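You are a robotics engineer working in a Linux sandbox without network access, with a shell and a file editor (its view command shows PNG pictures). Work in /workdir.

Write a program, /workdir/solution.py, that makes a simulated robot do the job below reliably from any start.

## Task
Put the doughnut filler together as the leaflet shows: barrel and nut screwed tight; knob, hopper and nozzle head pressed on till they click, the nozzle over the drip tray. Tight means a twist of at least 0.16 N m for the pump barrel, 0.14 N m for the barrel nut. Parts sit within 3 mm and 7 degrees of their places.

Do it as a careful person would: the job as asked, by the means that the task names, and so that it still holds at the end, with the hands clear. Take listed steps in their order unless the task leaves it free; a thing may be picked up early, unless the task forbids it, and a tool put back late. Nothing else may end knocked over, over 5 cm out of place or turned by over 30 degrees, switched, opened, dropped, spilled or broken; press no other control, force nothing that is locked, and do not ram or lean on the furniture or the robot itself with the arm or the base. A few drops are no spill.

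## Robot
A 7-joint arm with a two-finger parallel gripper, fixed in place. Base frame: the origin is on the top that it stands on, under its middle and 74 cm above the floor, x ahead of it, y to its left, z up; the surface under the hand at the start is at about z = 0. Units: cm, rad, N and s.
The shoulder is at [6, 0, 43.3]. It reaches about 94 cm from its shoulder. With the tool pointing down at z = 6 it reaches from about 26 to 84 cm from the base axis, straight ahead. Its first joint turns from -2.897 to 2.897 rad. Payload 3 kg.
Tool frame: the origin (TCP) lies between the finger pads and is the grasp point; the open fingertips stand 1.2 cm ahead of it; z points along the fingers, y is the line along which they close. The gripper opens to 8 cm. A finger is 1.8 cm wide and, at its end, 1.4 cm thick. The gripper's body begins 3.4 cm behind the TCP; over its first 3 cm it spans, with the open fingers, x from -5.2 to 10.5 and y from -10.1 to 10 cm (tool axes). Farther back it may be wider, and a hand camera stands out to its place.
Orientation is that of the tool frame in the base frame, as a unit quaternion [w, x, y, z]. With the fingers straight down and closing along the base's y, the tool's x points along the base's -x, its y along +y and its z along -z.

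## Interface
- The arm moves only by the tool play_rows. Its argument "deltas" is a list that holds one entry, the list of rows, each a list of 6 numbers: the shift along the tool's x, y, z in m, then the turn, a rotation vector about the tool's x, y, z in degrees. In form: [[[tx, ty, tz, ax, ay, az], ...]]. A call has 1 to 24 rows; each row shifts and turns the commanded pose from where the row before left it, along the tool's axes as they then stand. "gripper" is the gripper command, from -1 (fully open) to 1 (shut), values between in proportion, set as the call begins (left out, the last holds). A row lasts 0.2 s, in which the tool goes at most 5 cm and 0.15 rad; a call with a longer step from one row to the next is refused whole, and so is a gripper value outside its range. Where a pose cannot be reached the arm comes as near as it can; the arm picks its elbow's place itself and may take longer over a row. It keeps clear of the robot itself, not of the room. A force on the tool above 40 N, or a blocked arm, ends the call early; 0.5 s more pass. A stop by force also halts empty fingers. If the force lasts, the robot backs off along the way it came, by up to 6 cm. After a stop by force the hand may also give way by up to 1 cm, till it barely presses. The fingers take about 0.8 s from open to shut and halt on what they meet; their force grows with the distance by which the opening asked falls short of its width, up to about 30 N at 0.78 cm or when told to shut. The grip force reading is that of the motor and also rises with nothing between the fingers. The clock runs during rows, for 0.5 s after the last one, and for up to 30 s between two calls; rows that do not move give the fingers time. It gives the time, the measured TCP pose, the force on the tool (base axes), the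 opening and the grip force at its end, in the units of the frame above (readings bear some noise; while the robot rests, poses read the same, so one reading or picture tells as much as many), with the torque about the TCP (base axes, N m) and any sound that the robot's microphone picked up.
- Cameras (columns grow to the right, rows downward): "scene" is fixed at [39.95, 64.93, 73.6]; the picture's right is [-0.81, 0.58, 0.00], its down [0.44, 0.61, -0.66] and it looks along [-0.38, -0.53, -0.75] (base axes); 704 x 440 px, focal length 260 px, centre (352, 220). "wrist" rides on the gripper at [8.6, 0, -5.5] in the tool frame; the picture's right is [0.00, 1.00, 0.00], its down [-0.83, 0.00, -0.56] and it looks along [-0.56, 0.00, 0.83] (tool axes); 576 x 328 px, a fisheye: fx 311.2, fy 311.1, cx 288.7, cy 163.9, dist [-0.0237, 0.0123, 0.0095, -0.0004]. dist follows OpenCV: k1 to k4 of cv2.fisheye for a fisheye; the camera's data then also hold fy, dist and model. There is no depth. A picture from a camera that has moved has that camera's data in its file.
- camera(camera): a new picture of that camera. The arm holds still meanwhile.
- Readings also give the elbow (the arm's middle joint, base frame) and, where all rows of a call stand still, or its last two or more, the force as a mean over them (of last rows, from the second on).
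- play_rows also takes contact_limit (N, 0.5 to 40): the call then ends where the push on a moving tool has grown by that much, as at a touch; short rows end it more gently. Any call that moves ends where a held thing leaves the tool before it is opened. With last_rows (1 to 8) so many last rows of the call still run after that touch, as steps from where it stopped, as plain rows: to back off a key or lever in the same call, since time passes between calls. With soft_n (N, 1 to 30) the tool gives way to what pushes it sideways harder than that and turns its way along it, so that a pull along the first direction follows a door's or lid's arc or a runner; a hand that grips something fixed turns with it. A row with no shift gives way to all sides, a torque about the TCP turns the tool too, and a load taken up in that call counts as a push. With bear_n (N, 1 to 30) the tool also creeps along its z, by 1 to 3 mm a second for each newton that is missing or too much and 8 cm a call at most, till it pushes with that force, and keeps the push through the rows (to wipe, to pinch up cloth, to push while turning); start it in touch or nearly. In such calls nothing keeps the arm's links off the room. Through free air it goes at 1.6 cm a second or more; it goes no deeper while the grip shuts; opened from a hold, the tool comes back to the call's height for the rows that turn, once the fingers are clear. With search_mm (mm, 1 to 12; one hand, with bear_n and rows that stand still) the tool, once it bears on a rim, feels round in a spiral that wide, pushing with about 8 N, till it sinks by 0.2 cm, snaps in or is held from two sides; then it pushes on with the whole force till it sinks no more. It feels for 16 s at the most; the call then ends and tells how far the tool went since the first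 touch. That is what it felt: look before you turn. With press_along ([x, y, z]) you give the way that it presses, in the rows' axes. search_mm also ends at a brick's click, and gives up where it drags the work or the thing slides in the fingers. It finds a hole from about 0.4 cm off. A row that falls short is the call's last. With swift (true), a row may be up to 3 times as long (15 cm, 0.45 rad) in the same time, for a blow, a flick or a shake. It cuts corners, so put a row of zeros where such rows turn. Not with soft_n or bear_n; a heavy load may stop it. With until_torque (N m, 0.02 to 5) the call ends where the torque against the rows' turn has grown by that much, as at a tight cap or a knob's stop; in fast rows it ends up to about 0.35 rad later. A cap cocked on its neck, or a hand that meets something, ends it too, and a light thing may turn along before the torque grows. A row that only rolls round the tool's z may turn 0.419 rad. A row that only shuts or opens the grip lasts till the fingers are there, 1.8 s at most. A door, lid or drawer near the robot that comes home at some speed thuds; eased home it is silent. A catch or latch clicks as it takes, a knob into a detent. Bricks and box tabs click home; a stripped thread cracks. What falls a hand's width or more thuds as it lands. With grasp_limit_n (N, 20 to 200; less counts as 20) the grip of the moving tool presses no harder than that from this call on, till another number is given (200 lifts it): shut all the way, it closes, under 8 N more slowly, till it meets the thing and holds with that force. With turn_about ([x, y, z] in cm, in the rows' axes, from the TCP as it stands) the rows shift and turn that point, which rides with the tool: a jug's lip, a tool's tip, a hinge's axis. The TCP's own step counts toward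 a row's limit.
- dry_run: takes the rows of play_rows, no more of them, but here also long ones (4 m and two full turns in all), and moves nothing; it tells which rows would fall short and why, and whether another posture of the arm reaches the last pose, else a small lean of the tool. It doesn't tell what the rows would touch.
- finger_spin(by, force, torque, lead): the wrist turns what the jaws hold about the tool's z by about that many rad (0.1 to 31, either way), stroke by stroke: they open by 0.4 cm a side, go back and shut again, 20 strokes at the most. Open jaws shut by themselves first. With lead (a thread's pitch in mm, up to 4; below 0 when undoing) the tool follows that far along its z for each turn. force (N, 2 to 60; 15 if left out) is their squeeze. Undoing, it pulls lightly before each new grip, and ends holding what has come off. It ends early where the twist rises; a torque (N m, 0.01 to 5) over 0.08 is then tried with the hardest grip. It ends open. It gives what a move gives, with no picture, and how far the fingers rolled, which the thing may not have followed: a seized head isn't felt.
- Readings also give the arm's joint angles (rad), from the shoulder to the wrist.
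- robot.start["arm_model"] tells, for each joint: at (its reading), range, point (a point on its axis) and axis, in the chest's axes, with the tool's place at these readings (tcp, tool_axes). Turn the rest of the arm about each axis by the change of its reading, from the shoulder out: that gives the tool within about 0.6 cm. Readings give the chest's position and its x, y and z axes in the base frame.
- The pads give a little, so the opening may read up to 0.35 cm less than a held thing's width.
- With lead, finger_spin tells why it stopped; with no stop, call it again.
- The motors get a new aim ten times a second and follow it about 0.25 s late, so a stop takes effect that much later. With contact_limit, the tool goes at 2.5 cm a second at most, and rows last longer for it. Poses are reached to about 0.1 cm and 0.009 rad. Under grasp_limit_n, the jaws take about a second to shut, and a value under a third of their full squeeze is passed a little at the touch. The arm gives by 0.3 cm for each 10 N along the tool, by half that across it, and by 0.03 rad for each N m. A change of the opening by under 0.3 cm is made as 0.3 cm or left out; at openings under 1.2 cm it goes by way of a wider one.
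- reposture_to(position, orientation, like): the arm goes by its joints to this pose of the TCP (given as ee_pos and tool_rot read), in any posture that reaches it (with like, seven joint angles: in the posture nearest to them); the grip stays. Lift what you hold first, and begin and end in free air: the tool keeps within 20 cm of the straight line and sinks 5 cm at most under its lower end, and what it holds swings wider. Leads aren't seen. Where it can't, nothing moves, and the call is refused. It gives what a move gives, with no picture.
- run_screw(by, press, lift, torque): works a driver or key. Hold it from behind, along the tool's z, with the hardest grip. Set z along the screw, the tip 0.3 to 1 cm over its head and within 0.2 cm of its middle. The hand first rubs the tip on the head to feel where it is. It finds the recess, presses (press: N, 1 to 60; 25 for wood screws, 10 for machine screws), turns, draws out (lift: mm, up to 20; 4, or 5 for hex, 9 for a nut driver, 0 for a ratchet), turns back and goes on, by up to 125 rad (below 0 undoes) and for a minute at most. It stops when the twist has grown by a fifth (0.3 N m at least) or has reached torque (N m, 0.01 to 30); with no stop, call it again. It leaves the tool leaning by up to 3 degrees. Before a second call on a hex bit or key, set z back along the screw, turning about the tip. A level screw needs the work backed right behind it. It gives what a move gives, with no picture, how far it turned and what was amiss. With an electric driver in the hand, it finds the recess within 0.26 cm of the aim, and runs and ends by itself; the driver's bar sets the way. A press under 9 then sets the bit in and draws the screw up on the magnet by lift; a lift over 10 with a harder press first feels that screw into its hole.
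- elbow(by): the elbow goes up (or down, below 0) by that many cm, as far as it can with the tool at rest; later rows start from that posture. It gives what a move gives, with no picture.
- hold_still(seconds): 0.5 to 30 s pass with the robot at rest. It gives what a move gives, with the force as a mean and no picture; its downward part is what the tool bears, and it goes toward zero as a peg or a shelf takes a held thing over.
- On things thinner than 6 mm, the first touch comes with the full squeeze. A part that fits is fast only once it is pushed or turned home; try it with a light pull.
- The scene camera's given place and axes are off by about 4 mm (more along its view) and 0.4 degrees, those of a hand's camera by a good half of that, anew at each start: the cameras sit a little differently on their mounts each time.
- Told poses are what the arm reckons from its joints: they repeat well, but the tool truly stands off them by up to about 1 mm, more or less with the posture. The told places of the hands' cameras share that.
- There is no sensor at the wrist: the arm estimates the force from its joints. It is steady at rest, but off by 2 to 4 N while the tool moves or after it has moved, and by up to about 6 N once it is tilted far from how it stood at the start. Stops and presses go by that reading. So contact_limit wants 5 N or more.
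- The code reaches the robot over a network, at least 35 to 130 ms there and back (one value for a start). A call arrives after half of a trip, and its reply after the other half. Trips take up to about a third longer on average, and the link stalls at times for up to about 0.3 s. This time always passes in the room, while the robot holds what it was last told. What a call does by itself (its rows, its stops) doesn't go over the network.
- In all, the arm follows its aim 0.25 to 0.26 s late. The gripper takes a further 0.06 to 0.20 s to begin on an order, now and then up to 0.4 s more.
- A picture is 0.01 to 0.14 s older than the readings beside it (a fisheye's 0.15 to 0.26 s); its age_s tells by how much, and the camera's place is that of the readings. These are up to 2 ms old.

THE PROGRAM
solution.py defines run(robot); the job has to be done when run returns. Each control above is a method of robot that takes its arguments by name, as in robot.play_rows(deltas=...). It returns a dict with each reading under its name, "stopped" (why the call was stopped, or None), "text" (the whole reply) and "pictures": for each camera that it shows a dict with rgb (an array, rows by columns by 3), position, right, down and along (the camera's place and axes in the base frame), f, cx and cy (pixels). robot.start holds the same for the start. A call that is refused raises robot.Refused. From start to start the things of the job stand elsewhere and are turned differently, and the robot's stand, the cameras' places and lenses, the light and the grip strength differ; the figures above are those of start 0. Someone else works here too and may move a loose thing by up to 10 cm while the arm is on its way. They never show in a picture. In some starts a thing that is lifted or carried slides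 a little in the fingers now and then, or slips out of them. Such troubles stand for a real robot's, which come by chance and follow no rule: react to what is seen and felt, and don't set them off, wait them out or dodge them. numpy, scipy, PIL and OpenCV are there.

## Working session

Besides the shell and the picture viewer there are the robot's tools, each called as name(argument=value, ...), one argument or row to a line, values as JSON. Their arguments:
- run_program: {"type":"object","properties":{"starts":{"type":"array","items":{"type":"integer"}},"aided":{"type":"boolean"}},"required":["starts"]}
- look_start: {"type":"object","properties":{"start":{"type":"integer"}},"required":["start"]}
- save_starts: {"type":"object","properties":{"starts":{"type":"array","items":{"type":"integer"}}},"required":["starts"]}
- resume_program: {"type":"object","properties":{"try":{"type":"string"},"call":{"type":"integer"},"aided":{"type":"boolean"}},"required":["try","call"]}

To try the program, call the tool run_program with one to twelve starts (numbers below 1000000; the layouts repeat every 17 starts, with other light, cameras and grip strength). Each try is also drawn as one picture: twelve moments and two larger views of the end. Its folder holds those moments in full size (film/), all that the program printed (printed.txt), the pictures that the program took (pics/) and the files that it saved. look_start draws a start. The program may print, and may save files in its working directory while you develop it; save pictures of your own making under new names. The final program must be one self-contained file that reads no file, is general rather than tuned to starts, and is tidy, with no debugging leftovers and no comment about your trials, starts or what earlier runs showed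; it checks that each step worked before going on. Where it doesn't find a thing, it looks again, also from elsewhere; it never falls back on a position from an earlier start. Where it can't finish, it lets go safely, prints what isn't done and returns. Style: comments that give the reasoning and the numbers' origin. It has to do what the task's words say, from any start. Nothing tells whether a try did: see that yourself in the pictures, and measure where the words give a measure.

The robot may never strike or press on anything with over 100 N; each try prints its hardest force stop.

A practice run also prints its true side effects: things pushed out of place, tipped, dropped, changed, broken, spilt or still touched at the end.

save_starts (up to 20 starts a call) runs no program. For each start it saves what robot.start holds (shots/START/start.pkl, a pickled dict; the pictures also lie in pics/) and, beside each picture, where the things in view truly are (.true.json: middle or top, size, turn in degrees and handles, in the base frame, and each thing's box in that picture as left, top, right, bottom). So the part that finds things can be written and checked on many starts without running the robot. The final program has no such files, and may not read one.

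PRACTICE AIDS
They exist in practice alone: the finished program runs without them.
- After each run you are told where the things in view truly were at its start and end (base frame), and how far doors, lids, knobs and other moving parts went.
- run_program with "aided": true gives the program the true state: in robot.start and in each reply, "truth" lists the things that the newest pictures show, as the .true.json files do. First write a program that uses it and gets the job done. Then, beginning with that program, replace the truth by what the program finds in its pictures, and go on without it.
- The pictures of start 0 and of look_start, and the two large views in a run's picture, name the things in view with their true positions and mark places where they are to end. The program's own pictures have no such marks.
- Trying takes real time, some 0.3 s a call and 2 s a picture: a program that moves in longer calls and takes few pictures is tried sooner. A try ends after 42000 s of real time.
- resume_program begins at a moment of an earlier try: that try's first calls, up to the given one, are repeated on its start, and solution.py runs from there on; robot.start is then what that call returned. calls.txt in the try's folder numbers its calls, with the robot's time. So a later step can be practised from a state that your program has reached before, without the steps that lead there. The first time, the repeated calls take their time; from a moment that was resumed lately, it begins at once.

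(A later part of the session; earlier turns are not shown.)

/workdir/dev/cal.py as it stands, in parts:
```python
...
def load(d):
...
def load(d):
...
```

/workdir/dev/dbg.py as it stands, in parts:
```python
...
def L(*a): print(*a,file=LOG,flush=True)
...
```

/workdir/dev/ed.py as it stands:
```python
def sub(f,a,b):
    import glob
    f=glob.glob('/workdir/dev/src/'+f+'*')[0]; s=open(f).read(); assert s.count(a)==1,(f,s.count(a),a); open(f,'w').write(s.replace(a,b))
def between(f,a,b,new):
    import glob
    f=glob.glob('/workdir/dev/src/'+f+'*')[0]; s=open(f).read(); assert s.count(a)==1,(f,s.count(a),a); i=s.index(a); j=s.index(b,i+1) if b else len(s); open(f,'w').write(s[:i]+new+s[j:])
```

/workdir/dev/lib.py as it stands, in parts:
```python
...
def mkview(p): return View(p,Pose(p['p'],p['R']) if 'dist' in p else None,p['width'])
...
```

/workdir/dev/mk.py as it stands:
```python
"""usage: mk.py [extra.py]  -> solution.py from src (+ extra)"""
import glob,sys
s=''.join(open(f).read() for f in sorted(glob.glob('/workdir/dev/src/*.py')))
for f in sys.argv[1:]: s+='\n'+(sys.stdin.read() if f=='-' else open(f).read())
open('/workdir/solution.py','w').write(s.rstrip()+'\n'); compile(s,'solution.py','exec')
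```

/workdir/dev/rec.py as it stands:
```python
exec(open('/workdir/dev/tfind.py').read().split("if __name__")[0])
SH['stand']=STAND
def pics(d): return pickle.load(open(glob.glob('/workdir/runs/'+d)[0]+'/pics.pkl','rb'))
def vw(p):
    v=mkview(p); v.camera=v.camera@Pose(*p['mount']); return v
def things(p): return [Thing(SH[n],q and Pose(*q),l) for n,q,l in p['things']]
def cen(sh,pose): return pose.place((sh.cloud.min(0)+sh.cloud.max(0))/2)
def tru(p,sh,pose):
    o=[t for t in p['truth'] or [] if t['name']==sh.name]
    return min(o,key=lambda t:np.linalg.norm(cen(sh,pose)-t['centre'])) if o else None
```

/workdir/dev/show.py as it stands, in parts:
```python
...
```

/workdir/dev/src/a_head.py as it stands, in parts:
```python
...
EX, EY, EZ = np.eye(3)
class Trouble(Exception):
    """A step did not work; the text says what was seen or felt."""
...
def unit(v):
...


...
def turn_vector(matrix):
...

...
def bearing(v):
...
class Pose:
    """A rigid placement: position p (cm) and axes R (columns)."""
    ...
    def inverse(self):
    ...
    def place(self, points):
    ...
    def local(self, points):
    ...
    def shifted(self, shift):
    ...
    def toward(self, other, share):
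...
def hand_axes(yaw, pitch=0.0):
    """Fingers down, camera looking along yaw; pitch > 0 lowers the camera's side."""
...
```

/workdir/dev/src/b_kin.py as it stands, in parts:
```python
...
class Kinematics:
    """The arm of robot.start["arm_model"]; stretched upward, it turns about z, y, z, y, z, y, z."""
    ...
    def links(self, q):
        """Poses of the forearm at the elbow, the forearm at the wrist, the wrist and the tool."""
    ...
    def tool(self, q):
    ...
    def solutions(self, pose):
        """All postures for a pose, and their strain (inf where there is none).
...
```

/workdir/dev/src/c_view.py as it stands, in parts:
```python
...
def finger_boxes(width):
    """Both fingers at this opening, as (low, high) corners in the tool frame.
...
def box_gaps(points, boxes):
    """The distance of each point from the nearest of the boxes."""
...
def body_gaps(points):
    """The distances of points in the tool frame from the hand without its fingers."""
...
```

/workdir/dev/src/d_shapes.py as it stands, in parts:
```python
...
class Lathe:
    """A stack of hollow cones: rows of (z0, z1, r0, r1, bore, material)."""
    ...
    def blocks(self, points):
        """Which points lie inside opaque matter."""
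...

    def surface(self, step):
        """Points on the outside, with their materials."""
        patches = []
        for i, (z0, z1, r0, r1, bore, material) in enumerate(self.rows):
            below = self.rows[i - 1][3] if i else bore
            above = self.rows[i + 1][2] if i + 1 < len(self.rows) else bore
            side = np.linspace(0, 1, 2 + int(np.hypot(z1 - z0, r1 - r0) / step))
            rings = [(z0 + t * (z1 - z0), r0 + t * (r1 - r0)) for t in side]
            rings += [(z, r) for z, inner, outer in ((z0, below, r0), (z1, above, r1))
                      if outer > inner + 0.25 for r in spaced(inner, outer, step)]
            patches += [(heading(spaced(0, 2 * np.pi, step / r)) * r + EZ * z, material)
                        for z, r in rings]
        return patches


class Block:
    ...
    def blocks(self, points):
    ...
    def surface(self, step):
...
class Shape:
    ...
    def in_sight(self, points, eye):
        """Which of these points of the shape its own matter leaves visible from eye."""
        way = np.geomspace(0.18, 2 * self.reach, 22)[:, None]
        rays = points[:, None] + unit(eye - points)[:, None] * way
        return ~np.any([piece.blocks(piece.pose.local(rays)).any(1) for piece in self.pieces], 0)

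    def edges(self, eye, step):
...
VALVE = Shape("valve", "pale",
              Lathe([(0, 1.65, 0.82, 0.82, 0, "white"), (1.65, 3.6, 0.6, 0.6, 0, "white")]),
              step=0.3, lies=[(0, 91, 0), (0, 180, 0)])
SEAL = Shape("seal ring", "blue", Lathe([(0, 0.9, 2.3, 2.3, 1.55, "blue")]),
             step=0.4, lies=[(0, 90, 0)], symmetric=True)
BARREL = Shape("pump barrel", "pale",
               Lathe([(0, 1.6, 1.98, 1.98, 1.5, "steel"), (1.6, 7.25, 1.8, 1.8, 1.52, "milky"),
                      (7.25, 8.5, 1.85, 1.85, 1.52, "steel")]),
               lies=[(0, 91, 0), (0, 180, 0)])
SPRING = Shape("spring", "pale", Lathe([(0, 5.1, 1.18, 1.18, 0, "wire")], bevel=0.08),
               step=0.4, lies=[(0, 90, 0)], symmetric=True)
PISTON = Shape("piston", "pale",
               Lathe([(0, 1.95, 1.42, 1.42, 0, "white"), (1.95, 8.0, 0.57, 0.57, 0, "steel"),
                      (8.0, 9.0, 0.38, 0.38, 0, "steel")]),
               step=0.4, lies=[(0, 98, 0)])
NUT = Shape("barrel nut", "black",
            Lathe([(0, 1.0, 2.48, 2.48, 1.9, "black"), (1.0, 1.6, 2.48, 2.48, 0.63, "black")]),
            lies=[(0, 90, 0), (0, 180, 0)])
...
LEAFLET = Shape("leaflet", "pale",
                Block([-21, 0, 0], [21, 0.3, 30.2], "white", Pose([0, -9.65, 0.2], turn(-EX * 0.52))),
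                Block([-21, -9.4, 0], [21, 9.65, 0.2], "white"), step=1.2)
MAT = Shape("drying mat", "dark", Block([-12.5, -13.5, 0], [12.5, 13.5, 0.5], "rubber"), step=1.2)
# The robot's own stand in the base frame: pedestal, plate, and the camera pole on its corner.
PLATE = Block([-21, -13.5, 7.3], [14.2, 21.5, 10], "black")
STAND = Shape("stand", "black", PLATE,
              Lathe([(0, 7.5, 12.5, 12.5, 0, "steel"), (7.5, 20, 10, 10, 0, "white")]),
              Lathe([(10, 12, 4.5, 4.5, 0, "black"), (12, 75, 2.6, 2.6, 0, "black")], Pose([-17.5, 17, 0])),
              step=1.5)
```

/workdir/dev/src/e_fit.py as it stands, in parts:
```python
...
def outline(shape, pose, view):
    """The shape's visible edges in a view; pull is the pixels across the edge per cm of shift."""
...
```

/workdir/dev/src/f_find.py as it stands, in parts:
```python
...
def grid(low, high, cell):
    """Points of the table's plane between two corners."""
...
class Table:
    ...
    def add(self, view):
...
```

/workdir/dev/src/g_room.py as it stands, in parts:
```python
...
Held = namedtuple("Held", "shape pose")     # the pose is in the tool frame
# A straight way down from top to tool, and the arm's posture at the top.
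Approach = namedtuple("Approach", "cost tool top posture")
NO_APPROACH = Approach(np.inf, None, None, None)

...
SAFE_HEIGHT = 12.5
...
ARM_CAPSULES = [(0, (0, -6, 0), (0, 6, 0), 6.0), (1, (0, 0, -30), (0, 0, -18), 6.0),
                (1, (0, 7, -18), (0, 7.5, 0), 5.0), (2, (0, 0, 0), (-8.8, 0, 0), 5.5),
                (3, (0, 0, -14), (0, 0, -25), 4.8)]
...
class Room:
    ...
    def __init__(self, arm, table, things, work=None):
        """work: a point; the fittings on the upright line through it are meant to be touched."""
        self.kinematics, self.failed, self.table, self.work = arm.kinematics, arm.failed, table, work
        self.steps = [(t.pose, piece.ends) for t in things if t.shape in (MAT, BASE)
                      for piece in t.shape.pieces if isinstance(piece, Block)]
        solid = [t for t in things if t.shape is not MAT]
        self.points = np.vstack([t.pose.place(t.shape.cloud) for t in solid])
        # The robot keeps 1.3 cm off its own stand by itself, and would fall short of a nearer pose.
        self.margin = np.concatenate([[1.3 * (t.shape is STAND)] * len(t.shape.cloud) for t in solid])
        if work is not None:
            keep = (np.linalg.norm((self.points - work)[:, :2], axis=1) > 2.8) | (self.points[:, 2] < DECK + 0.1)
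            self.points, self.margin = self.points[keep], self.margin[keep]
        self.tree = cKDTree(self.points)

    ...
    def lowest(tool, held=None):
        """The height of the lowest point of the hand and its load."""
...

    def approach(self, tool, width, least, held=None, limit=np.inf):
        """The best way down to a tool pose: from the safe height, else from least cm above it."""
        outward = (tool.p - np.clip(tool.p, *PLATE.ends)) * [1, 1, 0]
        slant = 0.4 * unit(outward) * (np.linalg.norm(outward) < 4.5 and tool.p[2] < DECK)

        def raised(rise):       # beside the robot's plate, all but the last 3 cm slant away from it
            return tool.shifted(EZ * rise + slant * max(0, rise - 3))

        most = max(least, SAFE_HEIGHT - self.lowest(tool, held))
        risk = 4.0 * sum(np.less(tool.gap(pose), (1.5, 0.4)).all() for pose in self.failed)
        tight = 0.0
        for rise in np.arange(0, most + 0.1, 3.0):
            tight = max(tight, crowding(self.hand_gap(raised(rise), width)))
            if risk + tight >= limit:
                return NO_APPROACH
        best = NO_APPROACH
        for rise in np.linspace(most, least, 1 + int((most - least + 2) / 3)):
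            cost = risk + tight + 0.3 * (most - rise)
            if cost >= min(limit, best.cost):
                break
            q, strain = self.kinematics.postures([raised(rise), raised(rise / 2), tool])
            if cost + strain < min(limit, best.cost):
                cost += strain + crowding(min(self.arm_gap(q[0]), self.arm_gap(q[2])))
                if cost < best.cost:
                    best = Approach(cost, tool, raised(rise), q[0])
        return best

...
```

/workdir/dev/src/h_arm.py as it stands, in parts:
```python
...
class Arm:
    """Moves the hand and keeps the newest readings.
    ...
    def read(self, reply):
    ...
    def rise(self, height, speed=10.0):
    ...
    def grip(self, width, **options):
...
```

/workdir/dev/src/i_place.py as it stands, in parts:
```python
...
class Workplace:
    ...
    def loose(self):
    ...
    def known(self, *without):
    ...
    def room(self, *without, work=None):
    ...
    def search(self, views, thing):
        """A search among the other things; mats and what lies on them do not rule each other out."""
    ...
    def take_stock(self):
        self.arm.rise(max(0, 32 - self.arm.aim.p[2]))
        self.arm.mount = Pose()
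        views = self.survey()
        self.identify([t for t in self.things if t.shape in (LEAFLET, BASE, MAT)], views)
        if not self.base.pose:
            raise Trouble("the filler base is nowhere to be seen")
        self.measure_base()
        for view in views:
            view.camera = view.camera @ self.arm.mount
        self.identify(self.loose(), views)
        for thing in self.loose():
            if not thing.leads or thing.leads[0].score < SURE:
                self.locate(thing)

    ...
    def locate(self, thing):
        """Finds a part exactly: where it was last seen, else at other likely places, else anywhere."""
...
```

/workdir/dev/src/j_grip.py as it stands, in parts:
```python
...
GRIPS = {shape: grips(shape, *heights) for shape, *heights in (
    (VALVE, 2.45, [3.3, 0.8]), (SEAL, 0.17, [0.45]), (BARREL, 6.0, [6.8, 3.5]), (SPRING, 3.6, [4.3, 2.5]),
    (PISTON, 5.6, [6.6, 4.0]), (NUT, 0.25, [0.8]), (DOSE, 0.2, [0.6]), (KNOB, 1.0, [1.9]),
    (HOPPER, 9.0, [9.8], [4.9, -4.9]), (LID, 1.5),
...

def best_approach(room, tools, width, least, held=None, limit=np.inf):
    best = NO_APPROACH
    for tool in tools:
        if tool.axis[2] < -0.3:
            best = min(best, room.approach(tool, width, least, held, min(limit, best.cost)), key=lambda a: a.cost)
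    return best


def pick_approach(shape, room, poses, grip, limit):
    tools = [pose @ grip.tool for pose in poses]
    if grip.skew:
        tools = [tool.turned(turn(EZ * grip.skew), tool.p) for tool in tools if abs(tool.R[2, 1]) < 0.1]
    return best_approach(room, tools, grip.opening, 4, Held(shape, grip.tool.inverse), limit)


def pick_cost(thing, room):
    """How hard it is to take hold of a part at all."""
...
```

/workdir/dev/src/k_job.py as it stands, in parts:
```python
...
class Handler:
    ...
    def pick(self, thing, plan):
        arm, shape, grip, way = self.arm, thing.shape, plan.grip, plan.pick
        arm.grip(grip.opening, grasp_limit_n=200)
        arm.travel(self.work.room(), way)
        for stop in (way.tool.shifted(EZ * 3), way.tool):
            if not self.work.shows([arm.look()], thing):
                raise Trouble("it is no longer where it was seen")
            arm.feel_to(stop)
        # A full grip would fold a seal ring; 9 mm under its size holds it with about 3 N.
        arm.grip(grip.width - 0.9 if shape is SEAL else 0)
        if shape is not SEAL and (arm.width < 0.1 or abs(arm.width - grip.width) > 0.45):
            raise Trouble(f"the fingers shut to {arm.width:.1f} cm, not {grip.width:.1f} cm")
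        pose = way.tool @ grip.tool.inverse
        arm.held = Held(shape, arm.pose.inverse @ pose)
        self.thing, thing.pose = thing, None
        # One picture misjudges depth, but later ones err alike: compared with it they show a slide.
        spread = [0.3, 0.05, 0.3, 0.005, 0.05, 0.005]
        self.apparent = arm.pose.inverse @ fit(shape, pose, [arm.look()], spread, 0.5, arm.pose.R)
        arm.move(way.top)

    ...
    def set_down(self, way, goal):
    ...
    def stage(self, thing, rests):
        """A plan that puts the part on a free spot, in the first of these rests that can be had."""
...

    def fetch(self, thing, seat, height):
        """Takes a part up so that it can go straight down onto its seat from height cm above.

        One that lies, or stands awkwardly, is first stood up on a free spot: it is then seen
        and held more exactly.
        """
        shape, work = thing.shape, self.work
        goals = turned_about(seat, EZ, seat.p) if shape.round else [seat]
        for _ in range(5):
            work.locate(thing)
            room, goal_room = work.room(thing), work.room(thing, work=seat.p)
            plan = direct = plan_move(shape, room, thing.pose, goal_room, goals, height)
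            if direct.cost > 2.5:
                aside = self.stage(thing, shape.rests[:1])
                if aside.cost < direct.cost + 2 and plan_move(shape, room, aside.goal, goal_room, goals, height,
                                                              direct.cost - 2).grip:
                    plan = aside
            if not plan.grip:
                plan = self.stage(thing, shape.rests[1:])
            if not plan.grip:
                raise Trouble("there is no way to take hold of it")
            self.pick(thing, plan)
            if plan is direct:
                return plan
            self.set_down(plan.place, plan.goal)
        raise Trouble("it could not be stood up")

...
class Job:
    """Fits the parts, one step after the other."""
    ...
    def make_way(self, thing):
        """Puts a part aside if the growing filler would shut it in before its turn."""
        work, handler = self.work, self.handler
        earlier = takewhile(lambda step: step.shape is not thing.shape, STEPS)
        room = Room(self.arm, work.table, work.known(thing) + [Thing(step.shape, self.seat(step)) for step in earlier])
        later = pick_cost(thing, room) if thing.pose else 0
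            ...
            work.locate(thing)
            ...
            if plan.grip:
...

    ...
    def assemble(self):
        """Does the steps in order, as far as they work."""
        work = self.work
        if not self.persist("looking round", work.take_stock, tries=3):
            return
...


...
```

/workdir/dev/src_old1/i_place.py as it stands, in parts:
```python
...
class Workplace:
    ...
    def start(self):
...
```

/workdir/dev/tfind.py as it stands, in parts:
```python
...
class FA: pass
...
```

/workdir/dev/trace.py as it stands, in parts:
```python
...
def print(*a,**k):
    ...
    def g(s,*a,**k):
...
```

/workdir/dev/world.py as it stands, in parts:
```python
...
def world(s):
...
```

```bash
cd /workdir && cat > dev/rep.py <<'E'
exec(open('/workdir/dev/rec.py').read())
def state(run,i,s):
    P=pics(run); p=P[i]; r=FA(); r.start=pickle.load(open(f'/workdir/shots/{s}/start.pkl','rb')); J=Job(r); W=J.work
    for x in P[:i]:
        if x['tag']=='survey': W.table.add(mkview(x))
    W.things=things(p); W.base=W.things[2]; W.fitted=[t for t in W.things[5:] if not t.loose]
    J.arm.pose=J.arm.aim=Pose(p['p'],p['R']); J.arm.joints=p['q']; J.arm.width=p['width']; J.arm.mount=Pose(*p['mount'])
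    return P,J,W
E
cat > /tmp/a.py <<'E'
exec(open('/workdir/dev/rep.py').read())
P,J,W=state('022_start23',30,23)
print(W.table.pose.p,W.table.half)
for t in W.things[1:5]: print(t.shape.name,t.pose.p,np.degrees(bearing(t.pose.R[:,0])))
for t in world(23)[2]:
    if t.shape in(MAT,LEAFLET): print('T',t.shape.name,t.pose.p,np.degrees(bearing(t.pose.R[:,0])))
v=[t for t in W.loose() if t.shape is VALVE][0]; b=[t for t in W.loose() if t.shape is BARREL][0]
print(v.pose.p,v.pose.axis,b.pose.p,b.pose.axis)
print(pick_cost(v,W.room(v)),pick_cost(v,W.room(v,b)),pick_cost(v,W.room(v,W.things[1])),pick_cost(v,W.room(v,*W.things[3:5])))
E
python3 /tmp/a.py; rm -f a.png; python3 dev/show.py 022_start23 100,40,476,290 1 3 27 28 29
```

```text
[42.25 -5.25  0.  ] [42.426 64.7  ]
leaflet [84.554 -6.339 -0.077] -45.40108990895412
filler base [43.915 -3.546 -0.003] 139.78748034456527
drying mat [23.513 17.693 -0.066] -45.07965893162786
drying mat [ 68.214 -28.412  -0.358] -44.40196812395393
[ 70.208 -10.993   1.005] [ 0.705  0.706 -0.06 ] [ 60.873 -12.165   1.875] [0.848 0.53  0.001]
inf 7.602531472412266 4.991495488623415 inf
```

View /workdir/a.png

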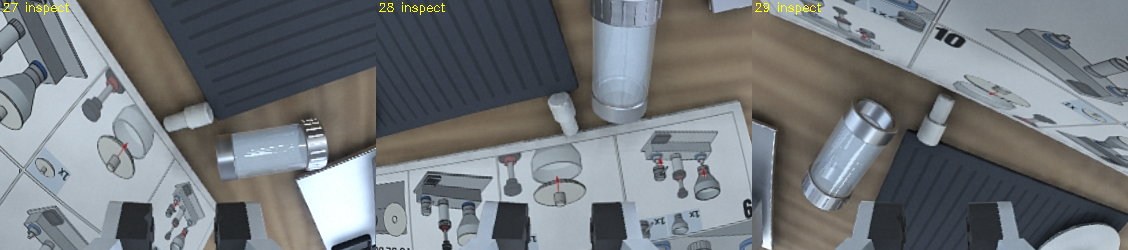

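```bash
cd /workdir && cat > dev/x_keep.py <<'E'
import pickle
def run(robot):
    arm=Arm(robot); rng=np.random.default_rng(0); out=[]
    arm.rise(8)
    for w in (8,4.4,2):
        arm.grip(w); n=0
        while n<170:
            side=rng.choice(3,p=[.6,.3,.1]); z=rng.uniform(1,14)
            if side==0: b=np.array([11,rng.uniform(-13,21),z]); a=b+[19,0,0]
            elif side==1: b=np.array([rng.uniform(-6,14),18,z]); a=b+[0,19,0]
            else: b=np.array([rng.uniform(4,14),-10,z]); a=b+[0,-19,0]
            R=hand_axes(rng.uniform(0,6.28),rng.uniform(-.9,.6)); A,B=Pose(a,R),Pose(b,R)
            if R[:,2]@unit(b-a)<-0.1 or max(arm.kinematics.solutions(p)[1].min() for p in (A,A.toward(B,.6)))>6: continue
            n+=1
            poses=[arm.aim,Pose(a+[0,0,15],R),A,B]
            rows=[np.r_[s.p/100,np.degrees(turn_vector(s.R))].tolist() for s in [p.inverse@q for p,q in zip(poses,poses[1:])]]
            try: t=robot.dry_run(deltas=[rows])['text']
            except robot.Refused as e: t='REF'+str(e)
            out.append((w,a,b,R,t))
    pickle.dump(out,open('keep.pkl','wb'))
E
python3 dev/mk.py dev/x_keep.py
```

```text
(no output)
```

run_program(
  starts=[17],
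  aided=true,
)

```text
start 17: the program ran to its end; ended at 26 s after 514 calls; force stops 0; side effects: none; picture: runs/023_start17/film.png
truly, at the start (base frame, cm): filler base middle [29.6, 12.7, 3.7], turned -89.0 degrees; valve middle [44.1, 26.5, 1.8], turned -100.0 degrees; seal ring middle [35.6, 40.0, 1.0], turned 20.0 degrees; valve middle [43.8, 0.7, 1.8], turned 179.0 degrees; seal ring middle [19.8, 51.6, 1.0], turned -80.0 degrees; hopper lid middle [33.6, -19.9, 2.2], turned -157.0 degrees; spring middle [16.1, -27.4, 2.6], turned 137.0 degrees; piston middle [23.7, -26.2, 5.0], turned 27.0 degrees; dose ring middle [16.4, 9.0, 0.6], turned -38.0 degrees; hopper middle [34.2, 56.0, 6.0], turned -93.0 degrees; nozzle head middle [43.1, 14.7, 2.3], turned 166.0 degrees; pump barrel middle [46.7, -9.8, 2.4], turned -22.0 degrees; barrel nut middle [32.3, -37.9, 0.8], turned -85.0 degrees; pump knob middle [50.6, 17.0, 1.5], turned -158.0 degrees; drying mat middle [30.5, 45.3, 0.3], turned -80.0 degrees
truly, at the end (base frame, cm): filler base middle [29.6, 12.7, 3.7], turned -89.0 degrees; valve middle [44.1, 26.5, 1.8], turned -100.0 degrees; seal ring middle [35.6, 40.0, 1.0], turned 20.0 degrees; valve middle [43.8, 0.7, 1.8], turned 179.0 degrees; seal ring middle [19.8, 51.6, 1.0], turned -80.0 degrees; hopper lid middle [33.6, -19.9, 2.2], turned -157.0 degrees; spring middle [16.1, -27.4, 2.6], turned 137.0 degrees; piston middle [23.7, -26.2, 5.0], turned 27.0 degrees; dose ring middle [16.4, 9.0, 0.6], turned -38.0 degrees; hopper middle [34.2, 56.0, 6.0], turned -93.0 degrees; nozzle head middle [43.1, 14.7, 2.3], turned 166.0 degrees; pump barrel middle [46.7, -9.8, 2.4], turned -22.0 degrees; barrel nut middle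 [32.3, -37.9, 0.8], turned -85.0 degrees; pump knob middle [50.6, 17.0, 1.5], turned -158.0 degrees; drying mat middle [30.5, 45.3, 0.3], turned -80.0 degrees
```

```bash
cd /workdir && python3 -c "
import pickle,re,collections
o=pickle.load(open('runs/023_start17/keep.pkl','rb'))
for k,v in collections.Counter(re.sub(r'-?\d+\.\d+','#',x[4])[:200] for x in o).most_common(6): print(v,k)
print([x[4] for x in o if 'body' in x[4]][0][:700])"
```

```text
224 would fall short: row 3 (row 3: the arm would meet the robot's body; short by # cm and # rad; no clear posture reaches the last pose from here)
173 would fall short: row 1, 2, 3 (row 1: the arm would meet the robot's body; short by # cm and # rad; no clear posture reaches the last pose from here)
21 would fall short: row 1, 2, 3 (row 1: joint 4, 7 at its end (1 is at the shoulder); short by # cm and # rad; no clear posture reaches the last pose from here)
15 would fall short: row 2, 3 (row 2: the arm would meet the robot's body; short by # cm and # rad; no clear posture reaches the last pose from here)
12 would fall short: row 3 (row 3: the arm would meet the robot's body; short by # cm and # rad; no clear posture reaches the last pose from here; it does with the tool turned by [#, #, #] rad about the 
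11 would fall short: row 3 (row 3: joint 4 at its end (1 is at the shoulder); short by # cm and # rad; no clear posture reaches the last pose from here)
would fall short: row 1, 2, 3 (row 1: the arm would meet the robot's body; short by 2.0 cm and 0.017 rad; no clear posture reaches the last pose from here)
```

```bash
cd /workdir && cat > /tmp/k.py <<'E'
exec(open('/workdir/dev/rec.py').read())
import re
o=pickle.load(open('/workdir/runs/023_start17/keep.pkl','rb'))
D=[]
for w,a,b,R,t in o:
    m=re.match(r"would fall short: row 3 \(row 3: the arm would meet the robot's body; short by ([\d.]+) cm and ([\d.]+) rad",t)
    if m and float(m[2])<.02: D.append((w,Pose(b+unit(a-b)*float(m[1]),R),unit(a-b)))
pts=np.vstack([PLATE.surface(.4)[0][0]]+[p for p,_ in STAND.pieces[1].surface(.6)]); pts=pts[pts[:,0]>-10]
E
cat > /tmp/a.py <<'E'
exec(open('/tmp/k.py').read())
print(len(D))
import matplotlib; matplotlib.use('Agg'); import matplotlib.pyplot as plt
f,ax=plt.subplots(1,3,figsize=(13,4))
for w,T,d in D:
    l=T.local(pts); g=body_gaps(l).min(); h=box_gaps(l,finger_boxes(w)).min(); side=0 if d[0]>.5 else 1 if d[1]>.5 else 2
    ax[side].plot(T.p[2],min(g,h),'o' if g<h else 'x',c={8:'r',4.4:'g',2:'b'}[w],mfc='none')
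for a in ax: a.set_ylim(0,6); a.grid()
plt.tight_layout(); plt.savefig('/workdir/a.png',dpi=75)
E
rm -f a.png; python3 /tmp/a.py
```

```text
238Traceback (most recent call last):
  File "/tmp/a.py", line 3, in <module>
    import matplotlib; matplotlib.use('Agg'); import matplotlib.pyplot as plt
    ^^^^^^^^^^^^^^^^^
ModuleNotFoundError: No module named 'matplotlib'
```

View /workdir/a.png

```text
The path /workdir/a.png does not exist. Please provide a valid path.
```

```bash
cd /workdir && cat > /tmp/a.py <<'E'
exec(open('/tmp/k.py').read())
rows=[]
for w,T,d in D:
    l=T.local(pts); g=body_gaps(l).min(); h=box_gaps(l,finger_boxes(w)).min(); side=0 if d[0]>.5 else 1 if d[1]>.5 else 2
    rows.append((side,w,T.p[2],g,h,box_gaps(l,finger_boxes(8)).min()))
r=np.array(rows)
for side in range(3):
  for w in (8,4.4,2):
    for nm,m in (('body',r[:,3]<r[:,4]),('fing',r[:,3]>=r[:,4])):
        x=r[m&(r[:,0]==side)&(r[:,1]==w)]
        if len(x): print(side,w,nm,len(x),np.percentile(x[:,3:5].min(1),[0,25,50,75,100]).round(1))
E
python3 /tmp/a.py
```

```text
0 8 body 36 [0.  0.1 0.2 0.4 5.3]
0 8 fing 15 [0.5 0.7 1.  2.7 3.1]
0 4.4 body 40 [0.  0.3 0.5 1.8 5.5]
0 4.4 fing 14 [0.1 0.5 0.8 2.4 3.7]
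0 2 body 37 [0.  0.2 0.3 0.7 6.3]
0 2 fing 9 [0.2 0.6 0.7 1.4 1.7]
1 8 body 16 [0.  0.  0.  0.  0.3]
1 8 fing 14 [0.  0.2 0.3 0.4 1.4]
1 4.4 body 14 [0.  0.  0.  0.1 0.7]
1 4.4 fing 12 [0.1 0.3 0.3 0.6 1.9]
1 2 body 16 [0.  0.  0.  0.  0.4]
1 2 fing 15 [0.1 0.1 0.3 0.3 1.6]
```

```bash
cd /workdir && cat > /tmp/a.py <<'E'
exec(open('/tmp/k.py').read())
rows=[]
for w,T,d in D:
    l=T.local(pts); g=body_gaps(l); h=box_gaps(l,finger_boxes(w)); side=0 if d[0]>.5 else 1 if d[1]>.5 else 2
    m=np.minimum(g,h); rows.append((side,w,*pts[m.argmin()],m.min(),g.min()<h.min()))
r=np.array(rows)
for side,k in ((0,3),(1,2)):
  x=r[r[:,0]==side]
  for lo in np.arange(-14,22,3):
    s=x[(x[:,k]>=lo)&(x[:,k]<lo+3)]
    if len(s): print(side,lo,' '.join('%.1f%s'%(a[5],'b' if a[6] else '') for a in sorted(s.tolist(),key=lambda a:a[5])))
E
python3 /tmp/a.py
```

```text
0 -14 0.0b 0.0b 0.1 0.4 0.7 1.5 1.6b 1.7b 4.5b
0 -11 0.3 0.3b 0.5b 0.5b 0.6b 0.8 0.9b 1.0 1.5b 1.8b
0 -8 0.3b 0.4b 0.7b 1.4b 2.5b 2.7 3.4b 3.7
0 -5 0.0b 0.0b 0.2b 2.2b 2.8b 4.5b 4.6b
0 -2 0.0b 0.0b 0.1b 0.1b 0.2b 0.3b 0.7b 2.8b 2.9 3.8b 5.3b 5.4b
0 1 0.1b 0.1b 0.3b 0.3b 0.5b 0.5b 0.6b 0.7b 1.8b 2.7 2.8 5.0b 5.1b 5.2b 6.3b
0 4 0.0b 0.0b 0.0b 0.0b 0.0b 0.1b 0.2b 0.3b 0.7 2.2b 2.4b 2.8b 3.1 4.7b
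0 7 0.0b 0.1b 0.2b 0.2b 0.5b 0.5b 0.6b 1.7 2.4b
0 10 0.0b 0.1b 0.1b 0.2b 0.3b 0.3b 0.3b 0.3b 0.4b 0.4b 0.5b 0.6 0.8 0.8 0.8 1.0 1.7 1.8b 2.5 2.6 3.7 5.5b
0 13 0.0b 0.1b 0.1b 0.2b 0.2b 0.3b 0.3b 0.3b 0.3b 0.4 0.7 0.7 1.4 1.9
0 16 0.1b 0.1b 0.2b 0.2b 0.2b 0.3b 0.3b 0.4b 0.4b 0.7 0.8 1.4
0 19 0.0b 0.0b 0.1b 0.1b 0.2b 0.2 0.2b 0.2 0.2b 0.3b 0.3b 0.4b 0.5 0.5b 0.6b 0.6b 0.6 0.6 0.7
1 -11 0.0b 0.0b
1 -8 0.0b 0.1 0.3 0.3 0.3 0.4 0.6 0.7b 0.7
1 -5 0.0b 0.0b 0.0b 0.0b 0.0b 0.0b 0.1 0.3 0.3 0.3 0.3 0.3b 0.3 0.4 1.6
1 -2 0.0b 0.0b 0.0b 0.0b 0.0b 0.1 0.1b 0.2 0.3 0.3 0.4 1.9
1 1 0.0b 0.0b 0.0b 0.0b 0.0b 0.0b 0.0b 0.0b 0.0b 0.0b 0.1b 0.1 0.2 0.4 0.4b 0.4 0.6 1.3
1 4 0.0b 0.0b 0.0b 0.0b 0.0b 0.0b 0.0b 0.1b 0.2
1 7 0.0b 0.0b 0.0b 0.1b 0.1 0.1b 0.1 0.2 0.4 1.4
1 10 0.0 0.1 0.1 0.1b 0.2 0.3 0.3 0.3 0.4
1 13 0.0b 0.1b 0.1b
```

```bash
cd /workdir && cat > /tmp/a.py <<'E'
exec(open('/tmp/k.py').read())
rows=[]
for w,T,d in D:
    l=T.local(pts); g=body_gaps(l); h=box_gaps(l,finger_boxes(w)); side=0 if d[0]>.5 else 1 if d[1]>.5 else 2
    if h.min()<g.min() and side==0: rows.append((h.min(),g.min(),w,*T.p[1:],*l[h.argmin()],np.degrees(bearing(-T.R[:,0])),np.degrees(np.arcsin(T.R[2,0]))))
for r in sorted(rows): print('%.1f b%.1f w%.0f y%.0f z%.1f L(%.1f %.1f %.1f) yaw%.0f p%.0f'%r)
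E
python3 /tmp/a.py; python3 -c "
import pickle;print(pickle.load(open('/workdir/shots/0/start.pkl','rb'))['arm_model']['range'])"
```

```text
0.1 b2.3 w4 y-13 z7.9 L(0.8 -3.7 1.2) yaw-56 p32
0.2 b1.7 w2 y21 z8.2 L(1.1 3.8 -1.6) yaw77 p13
0.2 b4.2 w4 y21 z9.9 L(1.0 2.0 1.2) yaw33 p37
0.3 b0.5 w4 y-6 z9.5 L(-0.9 -5.1 -1.5) yaw-79 p45
0.4 b2.5 w4 y15 z9.6 L(-0.9 4.6 -0.6) yaw103 p12
0.4 b1.1 w2 y-9 z9.4 L(-0.9 -4.0 -1.4) yaw-75 p36
0.5 b1.9 w8 y16 z8.7 L(0.9 6.8 -1.1) yaw52 p17
0.6 b1.8 w4 y20 z7.7 L(1.3 4.1 0.9) yaw43 p19
0.6 b4.6 w8 y18 z10.8 L(-1.4 5.7 1.5) yaw171 p-23
0.6 b3.4 w2 y21 z10.3 L(1.1 -3.0 1.3) yaw-54 p9
0.7 b1.8 w2 y18 z7.9 L(-1.5 2.4 1.5) yaw170 p-27
0.7 b2.1 w4 y-11 z6.6 L(1.6 -3.1 0.4) yaw-12 p38
0.7 b3.4 w2 y19 z10.5 L(1.3 -3.0 1.2) yaw-71 p13
0.7 b1.7 w8 y21 z8.4 L(-1.6 5.6 1.3) yaw154 p-21
0.7 b2.5 w8 y21 z9.1 L(1.5 -5.8 1.3) yaw-19 p12
0.7 b4.1 w2 y6 z10.3 L(1.2 -2.3 1.9) yaw-11 p51
0.8 b3.7 w8 y16 z10.6 L(1.5 -5.9 1.2) yaw-40 p8
0.8 b3.0 w4 y-13 z9.5 L(1.4 4.0 1.6) yaw19 p50
0.8 b1.1 w8 y21 z7.1 L(1.7 -3.9 0.4) yaw6 p20
0.8 b0.8 w8 y17 z7.3 L(1.6 -5.7 0.6) yaw-24 p21
0.8 b3.3 w4 y9 z6.9 L(1.7 3.4 1.3) yaw0 p48
1.0 b1.6 w8 y-13 z8.9 L(1.6 5.9 1.8) yaw40 p38
1.0 b4.2 w8 y16 z11.5 L(-1.4 5.9 2.0) yaw140 p-18
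1.4 b3.9 w2 y17 z11.7 L(-1.6 3.3 1.9) yaw122 p-8
1.4 b2.7 w4 y16 z9.4 L(2.2 -4.7 -0.2) yaw-29 p10
1.5 b4.2 w8 y-7 z8.5 L(1.9 -5.5 2.3) yaw-9 p42
1.7 b3.7 w2 y5 z8.6 L(1.9 2.9 2.4) yaw11 p49
1.7 b5.4 w2 y14 z11.9 L(1.4 -2.5 2.8) yaw-11 p27
1.9 b4.4 w4 y17 z13.4 L(-2.0 -3.5 2.8) yaw-19 p36
2.5 b5.1 w4 y14 z12.8 L(-0.5 4.2 3.6) yaw161 p-32
2.6 b2.8 w8 y13 z11.0 L(1.5 -7.6 2.6) yaw-56 p40
2.7 b3.6 w4 y3 z11.0 L(2.3 -5.3 2.6) yaw-40 p32
2.7 b3.7 w8 y-2 z10.2 L(2.7 -7.2 2.2) yaw-40 p29
2.8 b5.1 w8 y-2 z12.6 L(-1.2 -6.8 3.6) yaw-138 p-29
2.9 b3.6 w8 y-6 z9.7 L(-3.4 -6.8 1.9) yaw-153 p-17
3.1 b3.5 w8 y2 z9.6 L(3.1 7.3 2.4) yaw40 p26
3.7 b4.9 w4 y15 z13.7 L(3.0 -4.7 4.0) yaw-29 p7
3.7 b5.4 w4 y-3 z9.5 L(3.7 -3.9 3.7) yaw-1 p42
[[-2.86234, 2.86234], [-1.72788, 1.72788], [-2.86234, 2.86234], [0.10472, 3.03687], [-2.86234, 2.86234], [-0.57596, 3.12414], [-3.64774, 2.07694]]
```

```bash
cd /workdir && cat > /tmp/a.py <<'E'
import glob,re,numpy as np
np.set_printoptions(suppress=True,precision=2)
ok=[];bad=[]
for f in glob.glob('runs/0*/all.txt'):
    for l in open(f):
        m=re.search(r' q \[([^\]]*)\]',l)
        if m:
            q=np.array(m[1].split(),float); p=re.search(r' p(\[[^\]]*\])',l)[1]
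            (bad if "robot's body" in l else ok).append(np.r_[q,eval(p)])
b=np.unique(np.array(bad).round(2),axis=0); last=None
for x in b:
    if last is None or np.abs(x-last)[:7].max()>.1: print(x)
    last=x
ok=np.array(ok); print('ok'); last=None
for x in ok[np.argsort(-ok[:,3])][:40]:
    if last is None or np.abs(x-last)[:7].max()>.1: print(x)
    last=x
E
python3 /tmp/a.py | head -32
```

```text
[ 0.    0.46  0.18  2.69 -2.59 -0.41 -2.99 19.48 13.18 14.98]
[ 0.36  0.28 -0.02  2.83 -2.34 -0.16  0.07 20.17 14.2  13.89]
[ 0.47  0.27  0.38  2.92  2.38 -0.17  0.69 19.3   6.49 13.82]
[ 0.62  0.57 -0.03  2.84  0.87  0.53 -0.34 16.68  9.12  5.15]
[ 0.98  0.39 -0.3   2.94  0.98  0.62 -0.38 16.91  9.59  9.1 ]
[ 1.48  0.44 -1.    2.99  1.09  0.81 -0.48 20.1   3.88 11.9 ]
[ 1.67  0.89 -0.75  2.78  1.42  1.16 -0.63 16.66  9.16  5.28]
[ 2.13  0.93 -1.56  3.03  1.15  1.41 -0.53 20.06  3.89 18.27]
ok
[ 1.83  0.37 -1.44  3.02  0.87  0.87 -0.34 21.37  3.84 15.26]
[-0.79 -0.24  0.46  3.    1.77  1.23  0.39 40.09  3.53 28.15]
[ 2.27  0.68 -1.5   3.    1.04  1.31 -0.39 16.68  9.09 17.28]
[ 1.5   0.45 -1.01  2.99  1.09  0.81 -0.48 20.07  3.91 11.99]
[ 2.2  -0.1  -0.38  2.99  0.39  0.3  -2.21 -1.51 28.85 18.87]
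[ 0.36 -0.36 -0.06  2.98 -0.04  0.52 -0.5  36.16  9.78 25.89]
[ 1.48  0.45 -1.    2.98  1.08  0.82 -0.48 20.03  3.87 11.88]
[ 0.95 -0.21  0.01  2.97  0.    0.39  1.75 24.3  26.24 22.63]
[ 0.96 -0.1   0.    2.97 -0.01  0.28  1.75 24.33 26.34 20.04]
[ 0.22 -0.21  0.    2.97  0.    0.38  0.74 37.38  6.95 22.63]
[ 0.96 -0.21 -0.    2.97 -0.01  0.38  1.75 24.31 26.3  22.63]
[ 0.22 -0.02 -0.    2.96 -0.01  0.2   0.76 37.51  7.02 18.35]
[ 0.39 -0.14  0.01  2.96  0.01  0.32  1.44 35.84 12.65 21.08]
[ 0.95 -0.02  0.01  2.96 -0.01  0.2   1.75 24.36 26.38 18.37]
[ 0.4  -0.17  0.    2.96  0.    0.36  1.44 35.97 12.67 22.03]
[ 0.22 -0.1   0.    2.96  0.01  0.28  0.74 37.46  7.04 20.13]
[ 0.58 -0.38 -0.6   2.96 -0.5   0.39  0.28 40.59  4.03 26.98]
[ 0.4  -0.06  0.01  2.95  0.01  0.25  1.44 35.95 12.72 19.48]
[ 1.91  0.5  -1.19  2.95  0.68  0.74 -0.19 24.2   4.65 14.04]
[ 0.4  -0.02  0.01  2.95  0.    0.21  1.44 35.97 12.73 18.51]
[ 0.68  0.13 -0.27  2.95  0.42  0.79 -0.   20.33  9.09 14.6 ]
[ 0.41 -0.37 -0.    2.95 -0.    0.57  1.45 35.96 12.71 27.05]
[ 0.19 -0.4   0.04  2.95  0.03  0.59  0.73 37.48  7.05 27.6 ]
```

```bash
cd /workdir && cat > /tmp/a.py <<'E'
exec(open('/tmp/k.py').read())
from scipy.optimize import differential_evolution
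base=np.array([[body_gaps(T.local(pts)).min(),box_gaps(T.local(pts),finger_boxes(w)).min()] for w,T,d in D])
old=np.minimum(base[:,0]-.2,base[:,1]-.6)
def g(x):
    ax=np.c_[np.full(9,x[0]),np.zeros(9),np.linspace(x[1],x[2],9)]
    return np.array([[body_gaps(T.local(ax)).min()-x[3],box_gaps(T.local(ax),finger_boxes(w)).min()-x[4]] for w,T,d in D])
def f(x): return np.abs(np.minimum(g(x).min(1),old)).mean()
r=differential_evolution(f,[(0,9),(0,25),(10,45),(8,16),(8,16)],maxiter=25,popsize=8,seed=0,polish=False); print(r.x,r.fun)
G=g(r.x); e=np.minimum(G.min(1),old); print(np.percentile(e,[0,5,25,50,75,95,98,100])); m=G.min(1)<old; print(m.sum(),np.sort(e[m]).round(1))
E
python3 /tmp/a.py
```

```text
[ 5.747 16.997 17.748  9.994  9.988] 0.23115038715566807
[-1.1   -0.475 -0.2   -0.112  0.087  0.422  0.74   1.596]
54 [-1.1 -0.8 -0.8 -0.6 -0.5 -0.4 -0.4 -0.4 -0.3 -0.3 -0.2 -0.2 -0.2 -0.1 -0.1 -0.1 -0.1 -0.1 -0.1 -0.1 -0.1 -0.1 -0.  -0.  -0.  -0.  -0.  -0.   0.   0.   0.   0.   0.   0.   0.1  0.1  0.1  0.1  0.1
  0.1  0.1  0.2  0.2  0.2  0.2  0.3  0.3  0.3  0.4  0.4  0.4  0.5  0.8  1.3]
```

```bash
cd /workdir && cat > /tmp/b.py <<'E'
exec(open('/tmp/k.py').read())
K=Kinematics(pickle.load(open('/workdir/shots/0/start.pkl','rb')))
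ok=[];bad=[]
for f in glob.glob('runs/0*/all.txt'):
    for l in open(f):
        m=re.search(r' q \[([^\]]*)\]',l)
        if m:
            q=np.array(m[1].split(),float); w=float(re.search(r' w([-\d.]*)/',l)[1])
            (bad if "robot's body" in l else ok).append(np.r_[q,w])
def feat(x):
    q,w=x[:7],x[7]; L=K.links(q); T=L[3]; l=T.local(pts); ax=np.c_[np.full(14,6),np.zeros(14),np.linspace(17,43,14)]
    o=[body_gaps(l).min(),box_gaps(l,finger_boxes(w)).min(),body_gaps(T.local(ax)).min(),box_gaps(T.local(ax),finger_boxes(w)).min()]
    for link,*e,r in ARM_CAPSULES[1:]:
        s=np.linspace(*L[link].place(e),9); o.append(np.linalg.norm(s[:,None]-ax,axis=2).min()-r)
    return np.array(o)
E
cat > /tmp/a.py <<'E'
exec(open('/tmp/b.py').read())
last=None
for x in np.unique(np.array(bad).round(2),axis=0):
    if last is None or np.abs(x-last)[:7].max()>.1: print(K.tool(x[:7]).p.round(1),x[7],feat(x).round(1))
    last=x
ok=[x for x in ok if np.hypot(*K.tool(x[:7]).p[:2])<32]
print(len(ok),np.percentile([feat(x) for x in ok],[0,2],axis=0).round(1))
E
python3 /tmp/a.py
```

```text
[19.6 13.2 15. ] 7.99 [ 4.9  4.5  9.3 12.5 23.8 21.  17.6 16.6]
[20.5 14.1 13.9] 8.01 [ 5.3  3.9 10.  13.6 20.8 16.2 15.5 15.9]
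[19.2  6.4 13.9] 1.1 [ 5.3  4.   9.7 12.8 18.9 23.5 12.  11.8]
[16.8  9.2  5.2] 5.51 [ 3.3  2.4 10.1 15.3 20.5 22.7 16.3 17.2]
[16.8  9.4  9.1] 4.39 [ 4.1  1.1  9.6 13.4 18.4 22.  15.3 16.6]
[20.   4.  11.9] 7.97 [ 4.7  3.6  8.9 12.9 17.3 21.9 15.1 16.8]
[16.5  9.3  5.3] 5.51 [ 3.1  2.1 10.1 15.1 21.6 25.2 18.2 17.1]
[20.3  3.8 18.2] 7.97 [ 8.8  7.9  9.1 11.9 16.5 21.8 15.7 17. ]
313 [[ 1.3  2.   8.7 10.2 16.7 13.  12.2 11.8]
 [ 1.7  2.3  9.2 12.1 17.3 14.2 13.2 13. ]]
```

```bash
cd /workdir && rm -f a.png; python3 dev/show.py 022_start17 100,0,476,328 1 3 26 27 28; ./al 022_start17 67 70
```

```text
67 repost  t134.7 p[20.44,9.06,14.51] F[-1.3,1.7,-0.4] Mz0.03 w4.41/0  
68 camera 27 
69 {'cl': 10} t139.3 p[16.71,9.09,5.31] F[-1.3,1.7,-0.6] Mz0.01 w4.41/0  {'out of reach,approached as far as the arm can': "row 6 (row 6: the arm would meet the robot's body; short by 0.3 cm and 0.0 rad)"}
70 camera 28 
```

View /workdir/a.png

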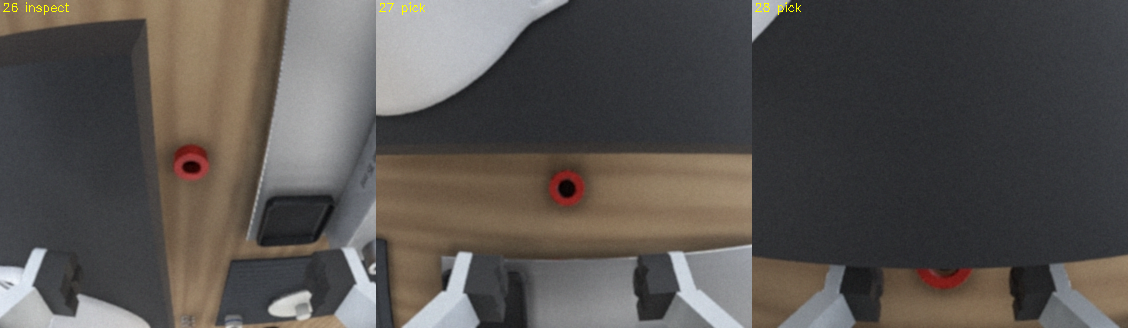

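```bash
cd /workdir && sed -n '1,87p' dev/src/d_shapes.py | grep -n "def blocks" -A9 && cat > /tmp/e.py <<'E'
exec(open('/workdir/dev/ed.py').read())
sub('d','''# The robot's own stand in the base frame: pedestal, plate, and the camera pole on its corner.
''','''# The robot's own stand in the base frame: plate, pedestal, the column under the shoulder (as wide
# as the robot takes it to be), and the camera pole on the plate's corner.
''')
sub('d','''(7.5, 20, 10, 10, 0, "white")]),
''','''(7.5, 20, 10, 10, 0, "white")]),
              Lathe([(10, 13, 7.5, 9.5, 0, "white"), (13, 45, 9.5, 9.5, 0, "white")], Pose([6, 0, 0])),
''')
sub('g','keeps 1.3 cm off','keeps 0.8 cm off'); sub('g','[[1.3 *','[[0.8 *')
sub('d','''    def surface(self, step):
        lines =''','''    def hides(self, points, eye):
        ways = (self.ends[:, None] - points) / (unit(eye - points) + 1e-9)
        return np.maximum(ways.min(0).max(1), SKIN) < np.minimum(ways.max(0).min(1), np.linalg.norm(eye - points, axis=1))

    def surface(self, step):
        lines =''')
sub('d','''        way = np.geomspace(0.18, 2 * self.reach, 22)[:, None]
        rays = points[:, None] + unit(eye - points)[:, None] * way
        return ~np.any([piece.blocks(piece.pose.local(rays)).any(1) for piece in self.pieces], 0)
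''','''        return ~np.any([piece.hides(piece.pose.local(points), piece.pose.local(eye)) for piece in self.pieces], 0)
''')
sub('d','''"""Which of these points of the shape its own matter leaves visible from eye."""''','''"""Which of these points the shape's matter leaves visible from eye."""''')
sub('i','''        for view in views:
            view.screens = [t for t in self.known(thing) if t.shape is not MAT] + in_hand
        if sum(len(outline(shape, thing.pose, view).points) for view in views) < 20:
            return True     # hidden from here, so nothing speaks against it
''','''        counts = []
        for screens in ([], [t for t in self.known(thing) if t.shape is not MAT] + in_hand):
            for view in views:
                view.screens = screens
            counts.append(sum(len(outline(shape, thing.pose, view).points) for view in views))
        if counts[1] < max(20, 0.6 * counts[0]):
            return True     # hidden from here, so nothing speaks against it
''')
sub('g','''# A straight way down from top to tool, and the arm's posture at the top.
Approach = namedtuple("Approach", "cost tool top posture")
NO_APPROACH = Approach(np.inf, None, None, None)''','''# A way down from top by near (3 cm off) to tool, and the arm's posture at the top.
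Approach = namedtuple("Approach", "cost tool near top posture")
NO_APPROACH = Approach(np.inf, None, None, None, None)''')
sub('g','''held=None, limit=np.inf):
        """The best way down to a tool pose: from the safe height, else from least cm above it."""''','''held=None, limit=np.inf, entry=EZ):
        """The best way down to a tool pose: from the safe height, else from least cm above it.

        The last 3 cm come from the direction entry; beside the robot's plate the rest slants off it.
        """''')
sub('g','''        def raised(rise):       # beside the robot's plate, all but the last 3 cm slant away from it
            return tool.shifted(EZ * rise + slant * max(0, rise - 3))

        most = max(least, SAFE_HEIGHT - self.lowest(tool, held))''','''        def raised(rise):
            return tool.shifted(entry * min(rise, 3) + (EZ + slant) * max(0, rise - 3))

        most = max(least, SAFE_HEIGHT - self.lowest(tool, held) + 3 * (1 - entry[2]))''')
sub('g','Approach(cost, tool, raised(rise), q[0])','Approach(cost, tool, raised(3), raised(rise), q[0])')
sub('j','def best_approach(room, tools, width, least, held=None, limit=np.inf):','def best_approach(room, tools, width, least, held=None, limit=np.inf, entry=EZ):')
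sub('j','''            best = min(best, room.approach(tool, width, least, held, min(limit, best.cost)), key=lambda a: a.cost)''','''            way = room.approach(tool, width, least, held, min(limit, best.cost), entry)
            best = way if way.cost < best.cost else best''')
sub('j','''    return best_approach(room, tools, grip.opening, 4, Held(shape, grip.tool.inverse), limit)''','''    entry = poses[0].axis if grip.width < 0.5 else EZ       # a wall is reached through the mouth
    return best_approach(room, tools, grip.opening, 4, Held(shape, grip.tool.inverse), limit, entry)''')
sub('j','''(VALVE, 2.45, [3.3, 0.8]), (SEAL, 0.17, [0.45]), (BARREL, 6.0, [6.8, 3.5]), (SPRING, 3.6, [4.3, 2.5]),
    (PISTON, 5.6, [6.6, 4.0]), (NUT''','''(VALVE, 2.45, [3.3, 2.6, 0.8]), (SEAL, 0.17, [0.45]), (BARREL, 6.0, [6.8, 3.5, 8.0, 0.6]),
    (SPRING, 3.6, [4.3, 2.5]), (PISTON, 5.6, [6.6, 4.0, 1.0]), (NUT''')
sub('k','(way.tool.shifted(EZ * 3), way.tool)','(way.near, way.tool)')
sub('k','''    def fetch(self''','''    def put_aside(self, thing):
        self.work.locate(thing)
        plan = self.stage(thing, thing.shape.rests)
        if plan.grip:
            self.pick(thing, plan)
            self.set_down(plan.place, plan.goal)

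    def clear_round(self, thing):
        """Puts aside the neighbouring part that most keeps the hand from this one."""
        work = self.work
        costs = {other: pick_cost(thing, work.room(thing, other)) for other in work.known(thing)
                 if other.loose and np.linalg.norm(other.middle - thing.middle) < 16}
        if min(costs.values(), default=np.inf) >= pick_cost(thing, work.room(thing)):
            raise Trouble("there is no way to take hold of it")
        self.put_aside(min(costs, key=costs.get))

    def fetch(self''')
sub('k','''            if not plan.grip:
                raise Trouble("there is no way to take hold of it")
            self.pick''','''            if not plan.grip:
                self.clear_round(thing)
                continue
            self.pick''')
sub('k','''            work.locate(thing)
            plan = handler.stage(thing, thing.shape.rests)
            if plan.grip:
                handler.pick(thing, plan)
                handler.set_down(plan.place, plan.goal)
''','''            self.handler.put_aside(thing)
''')
sub('k','work, handler = self.work, self.handler\n        earlier','work = self.work\n        earlier')
E
python3 /tmp/e.py; sed -n 1,22p dev/src/d_shapes.py
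```

```text
48:    def blocks(self, points):
49-        """Which points lie inside opaque matter."""
50-        r, z = np.hypot(points[..., 0], points[..., 1]), points[..., 2]
51-        inside = np.zeros(r.shape, bool)
52-        for z0, z1, r0, r1, bore, material in self.rows:
53-            if material not in ("clear", "wire"):
54-                outer = r0 + (z - z0) * (r1 - r0) / (z1 - z0)
55-                inside |= (z > z0) & (z < z1) & (r < outer - 0.02) & (r > bore + 0.02)
56-        return inside
57-
# ------------------------------------------------------------------ shapes

def divided(polygon, count=12):
    """A closed polygon with each side cut into count pieces."""
    return np.linspace(polygon, np.roll(polygon, -1, 0), count, endpoint=False, axis=1).reshape(-1, 3)


class Lathe:
    """A stack of hollow cones: rows of (z0, z1, r0, r1, bore, material)."""

    def __init__(self, rows, pose=Pose(), bevel=0.01):
        self.rows, self.pose, self.rims = rows, pose, []
        none = (0, 0, 0, 0, np.inf, None)
        for below, above in zip([none] + rows, rows + [none]):
            z = above[0] if above[5] else below[1]
            # A broken edge shows at the middle of its bevel.
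            if below[3] != above[2]:
                self.rims.append((z + bevel * np.sign(above[2] - below[3]), max(below[3], above[2]) - bevel))
                self.rims.append((z, min(below[3], above[2])))
            elif below[4] == above[4] or below[5] != above[5]:
                self.rims.append((z, above[2]))
            if below[4] != above[4] and min(below[4], above[4]) > 0 and (below[5], above[5]) != ("clear",) * 2:
```

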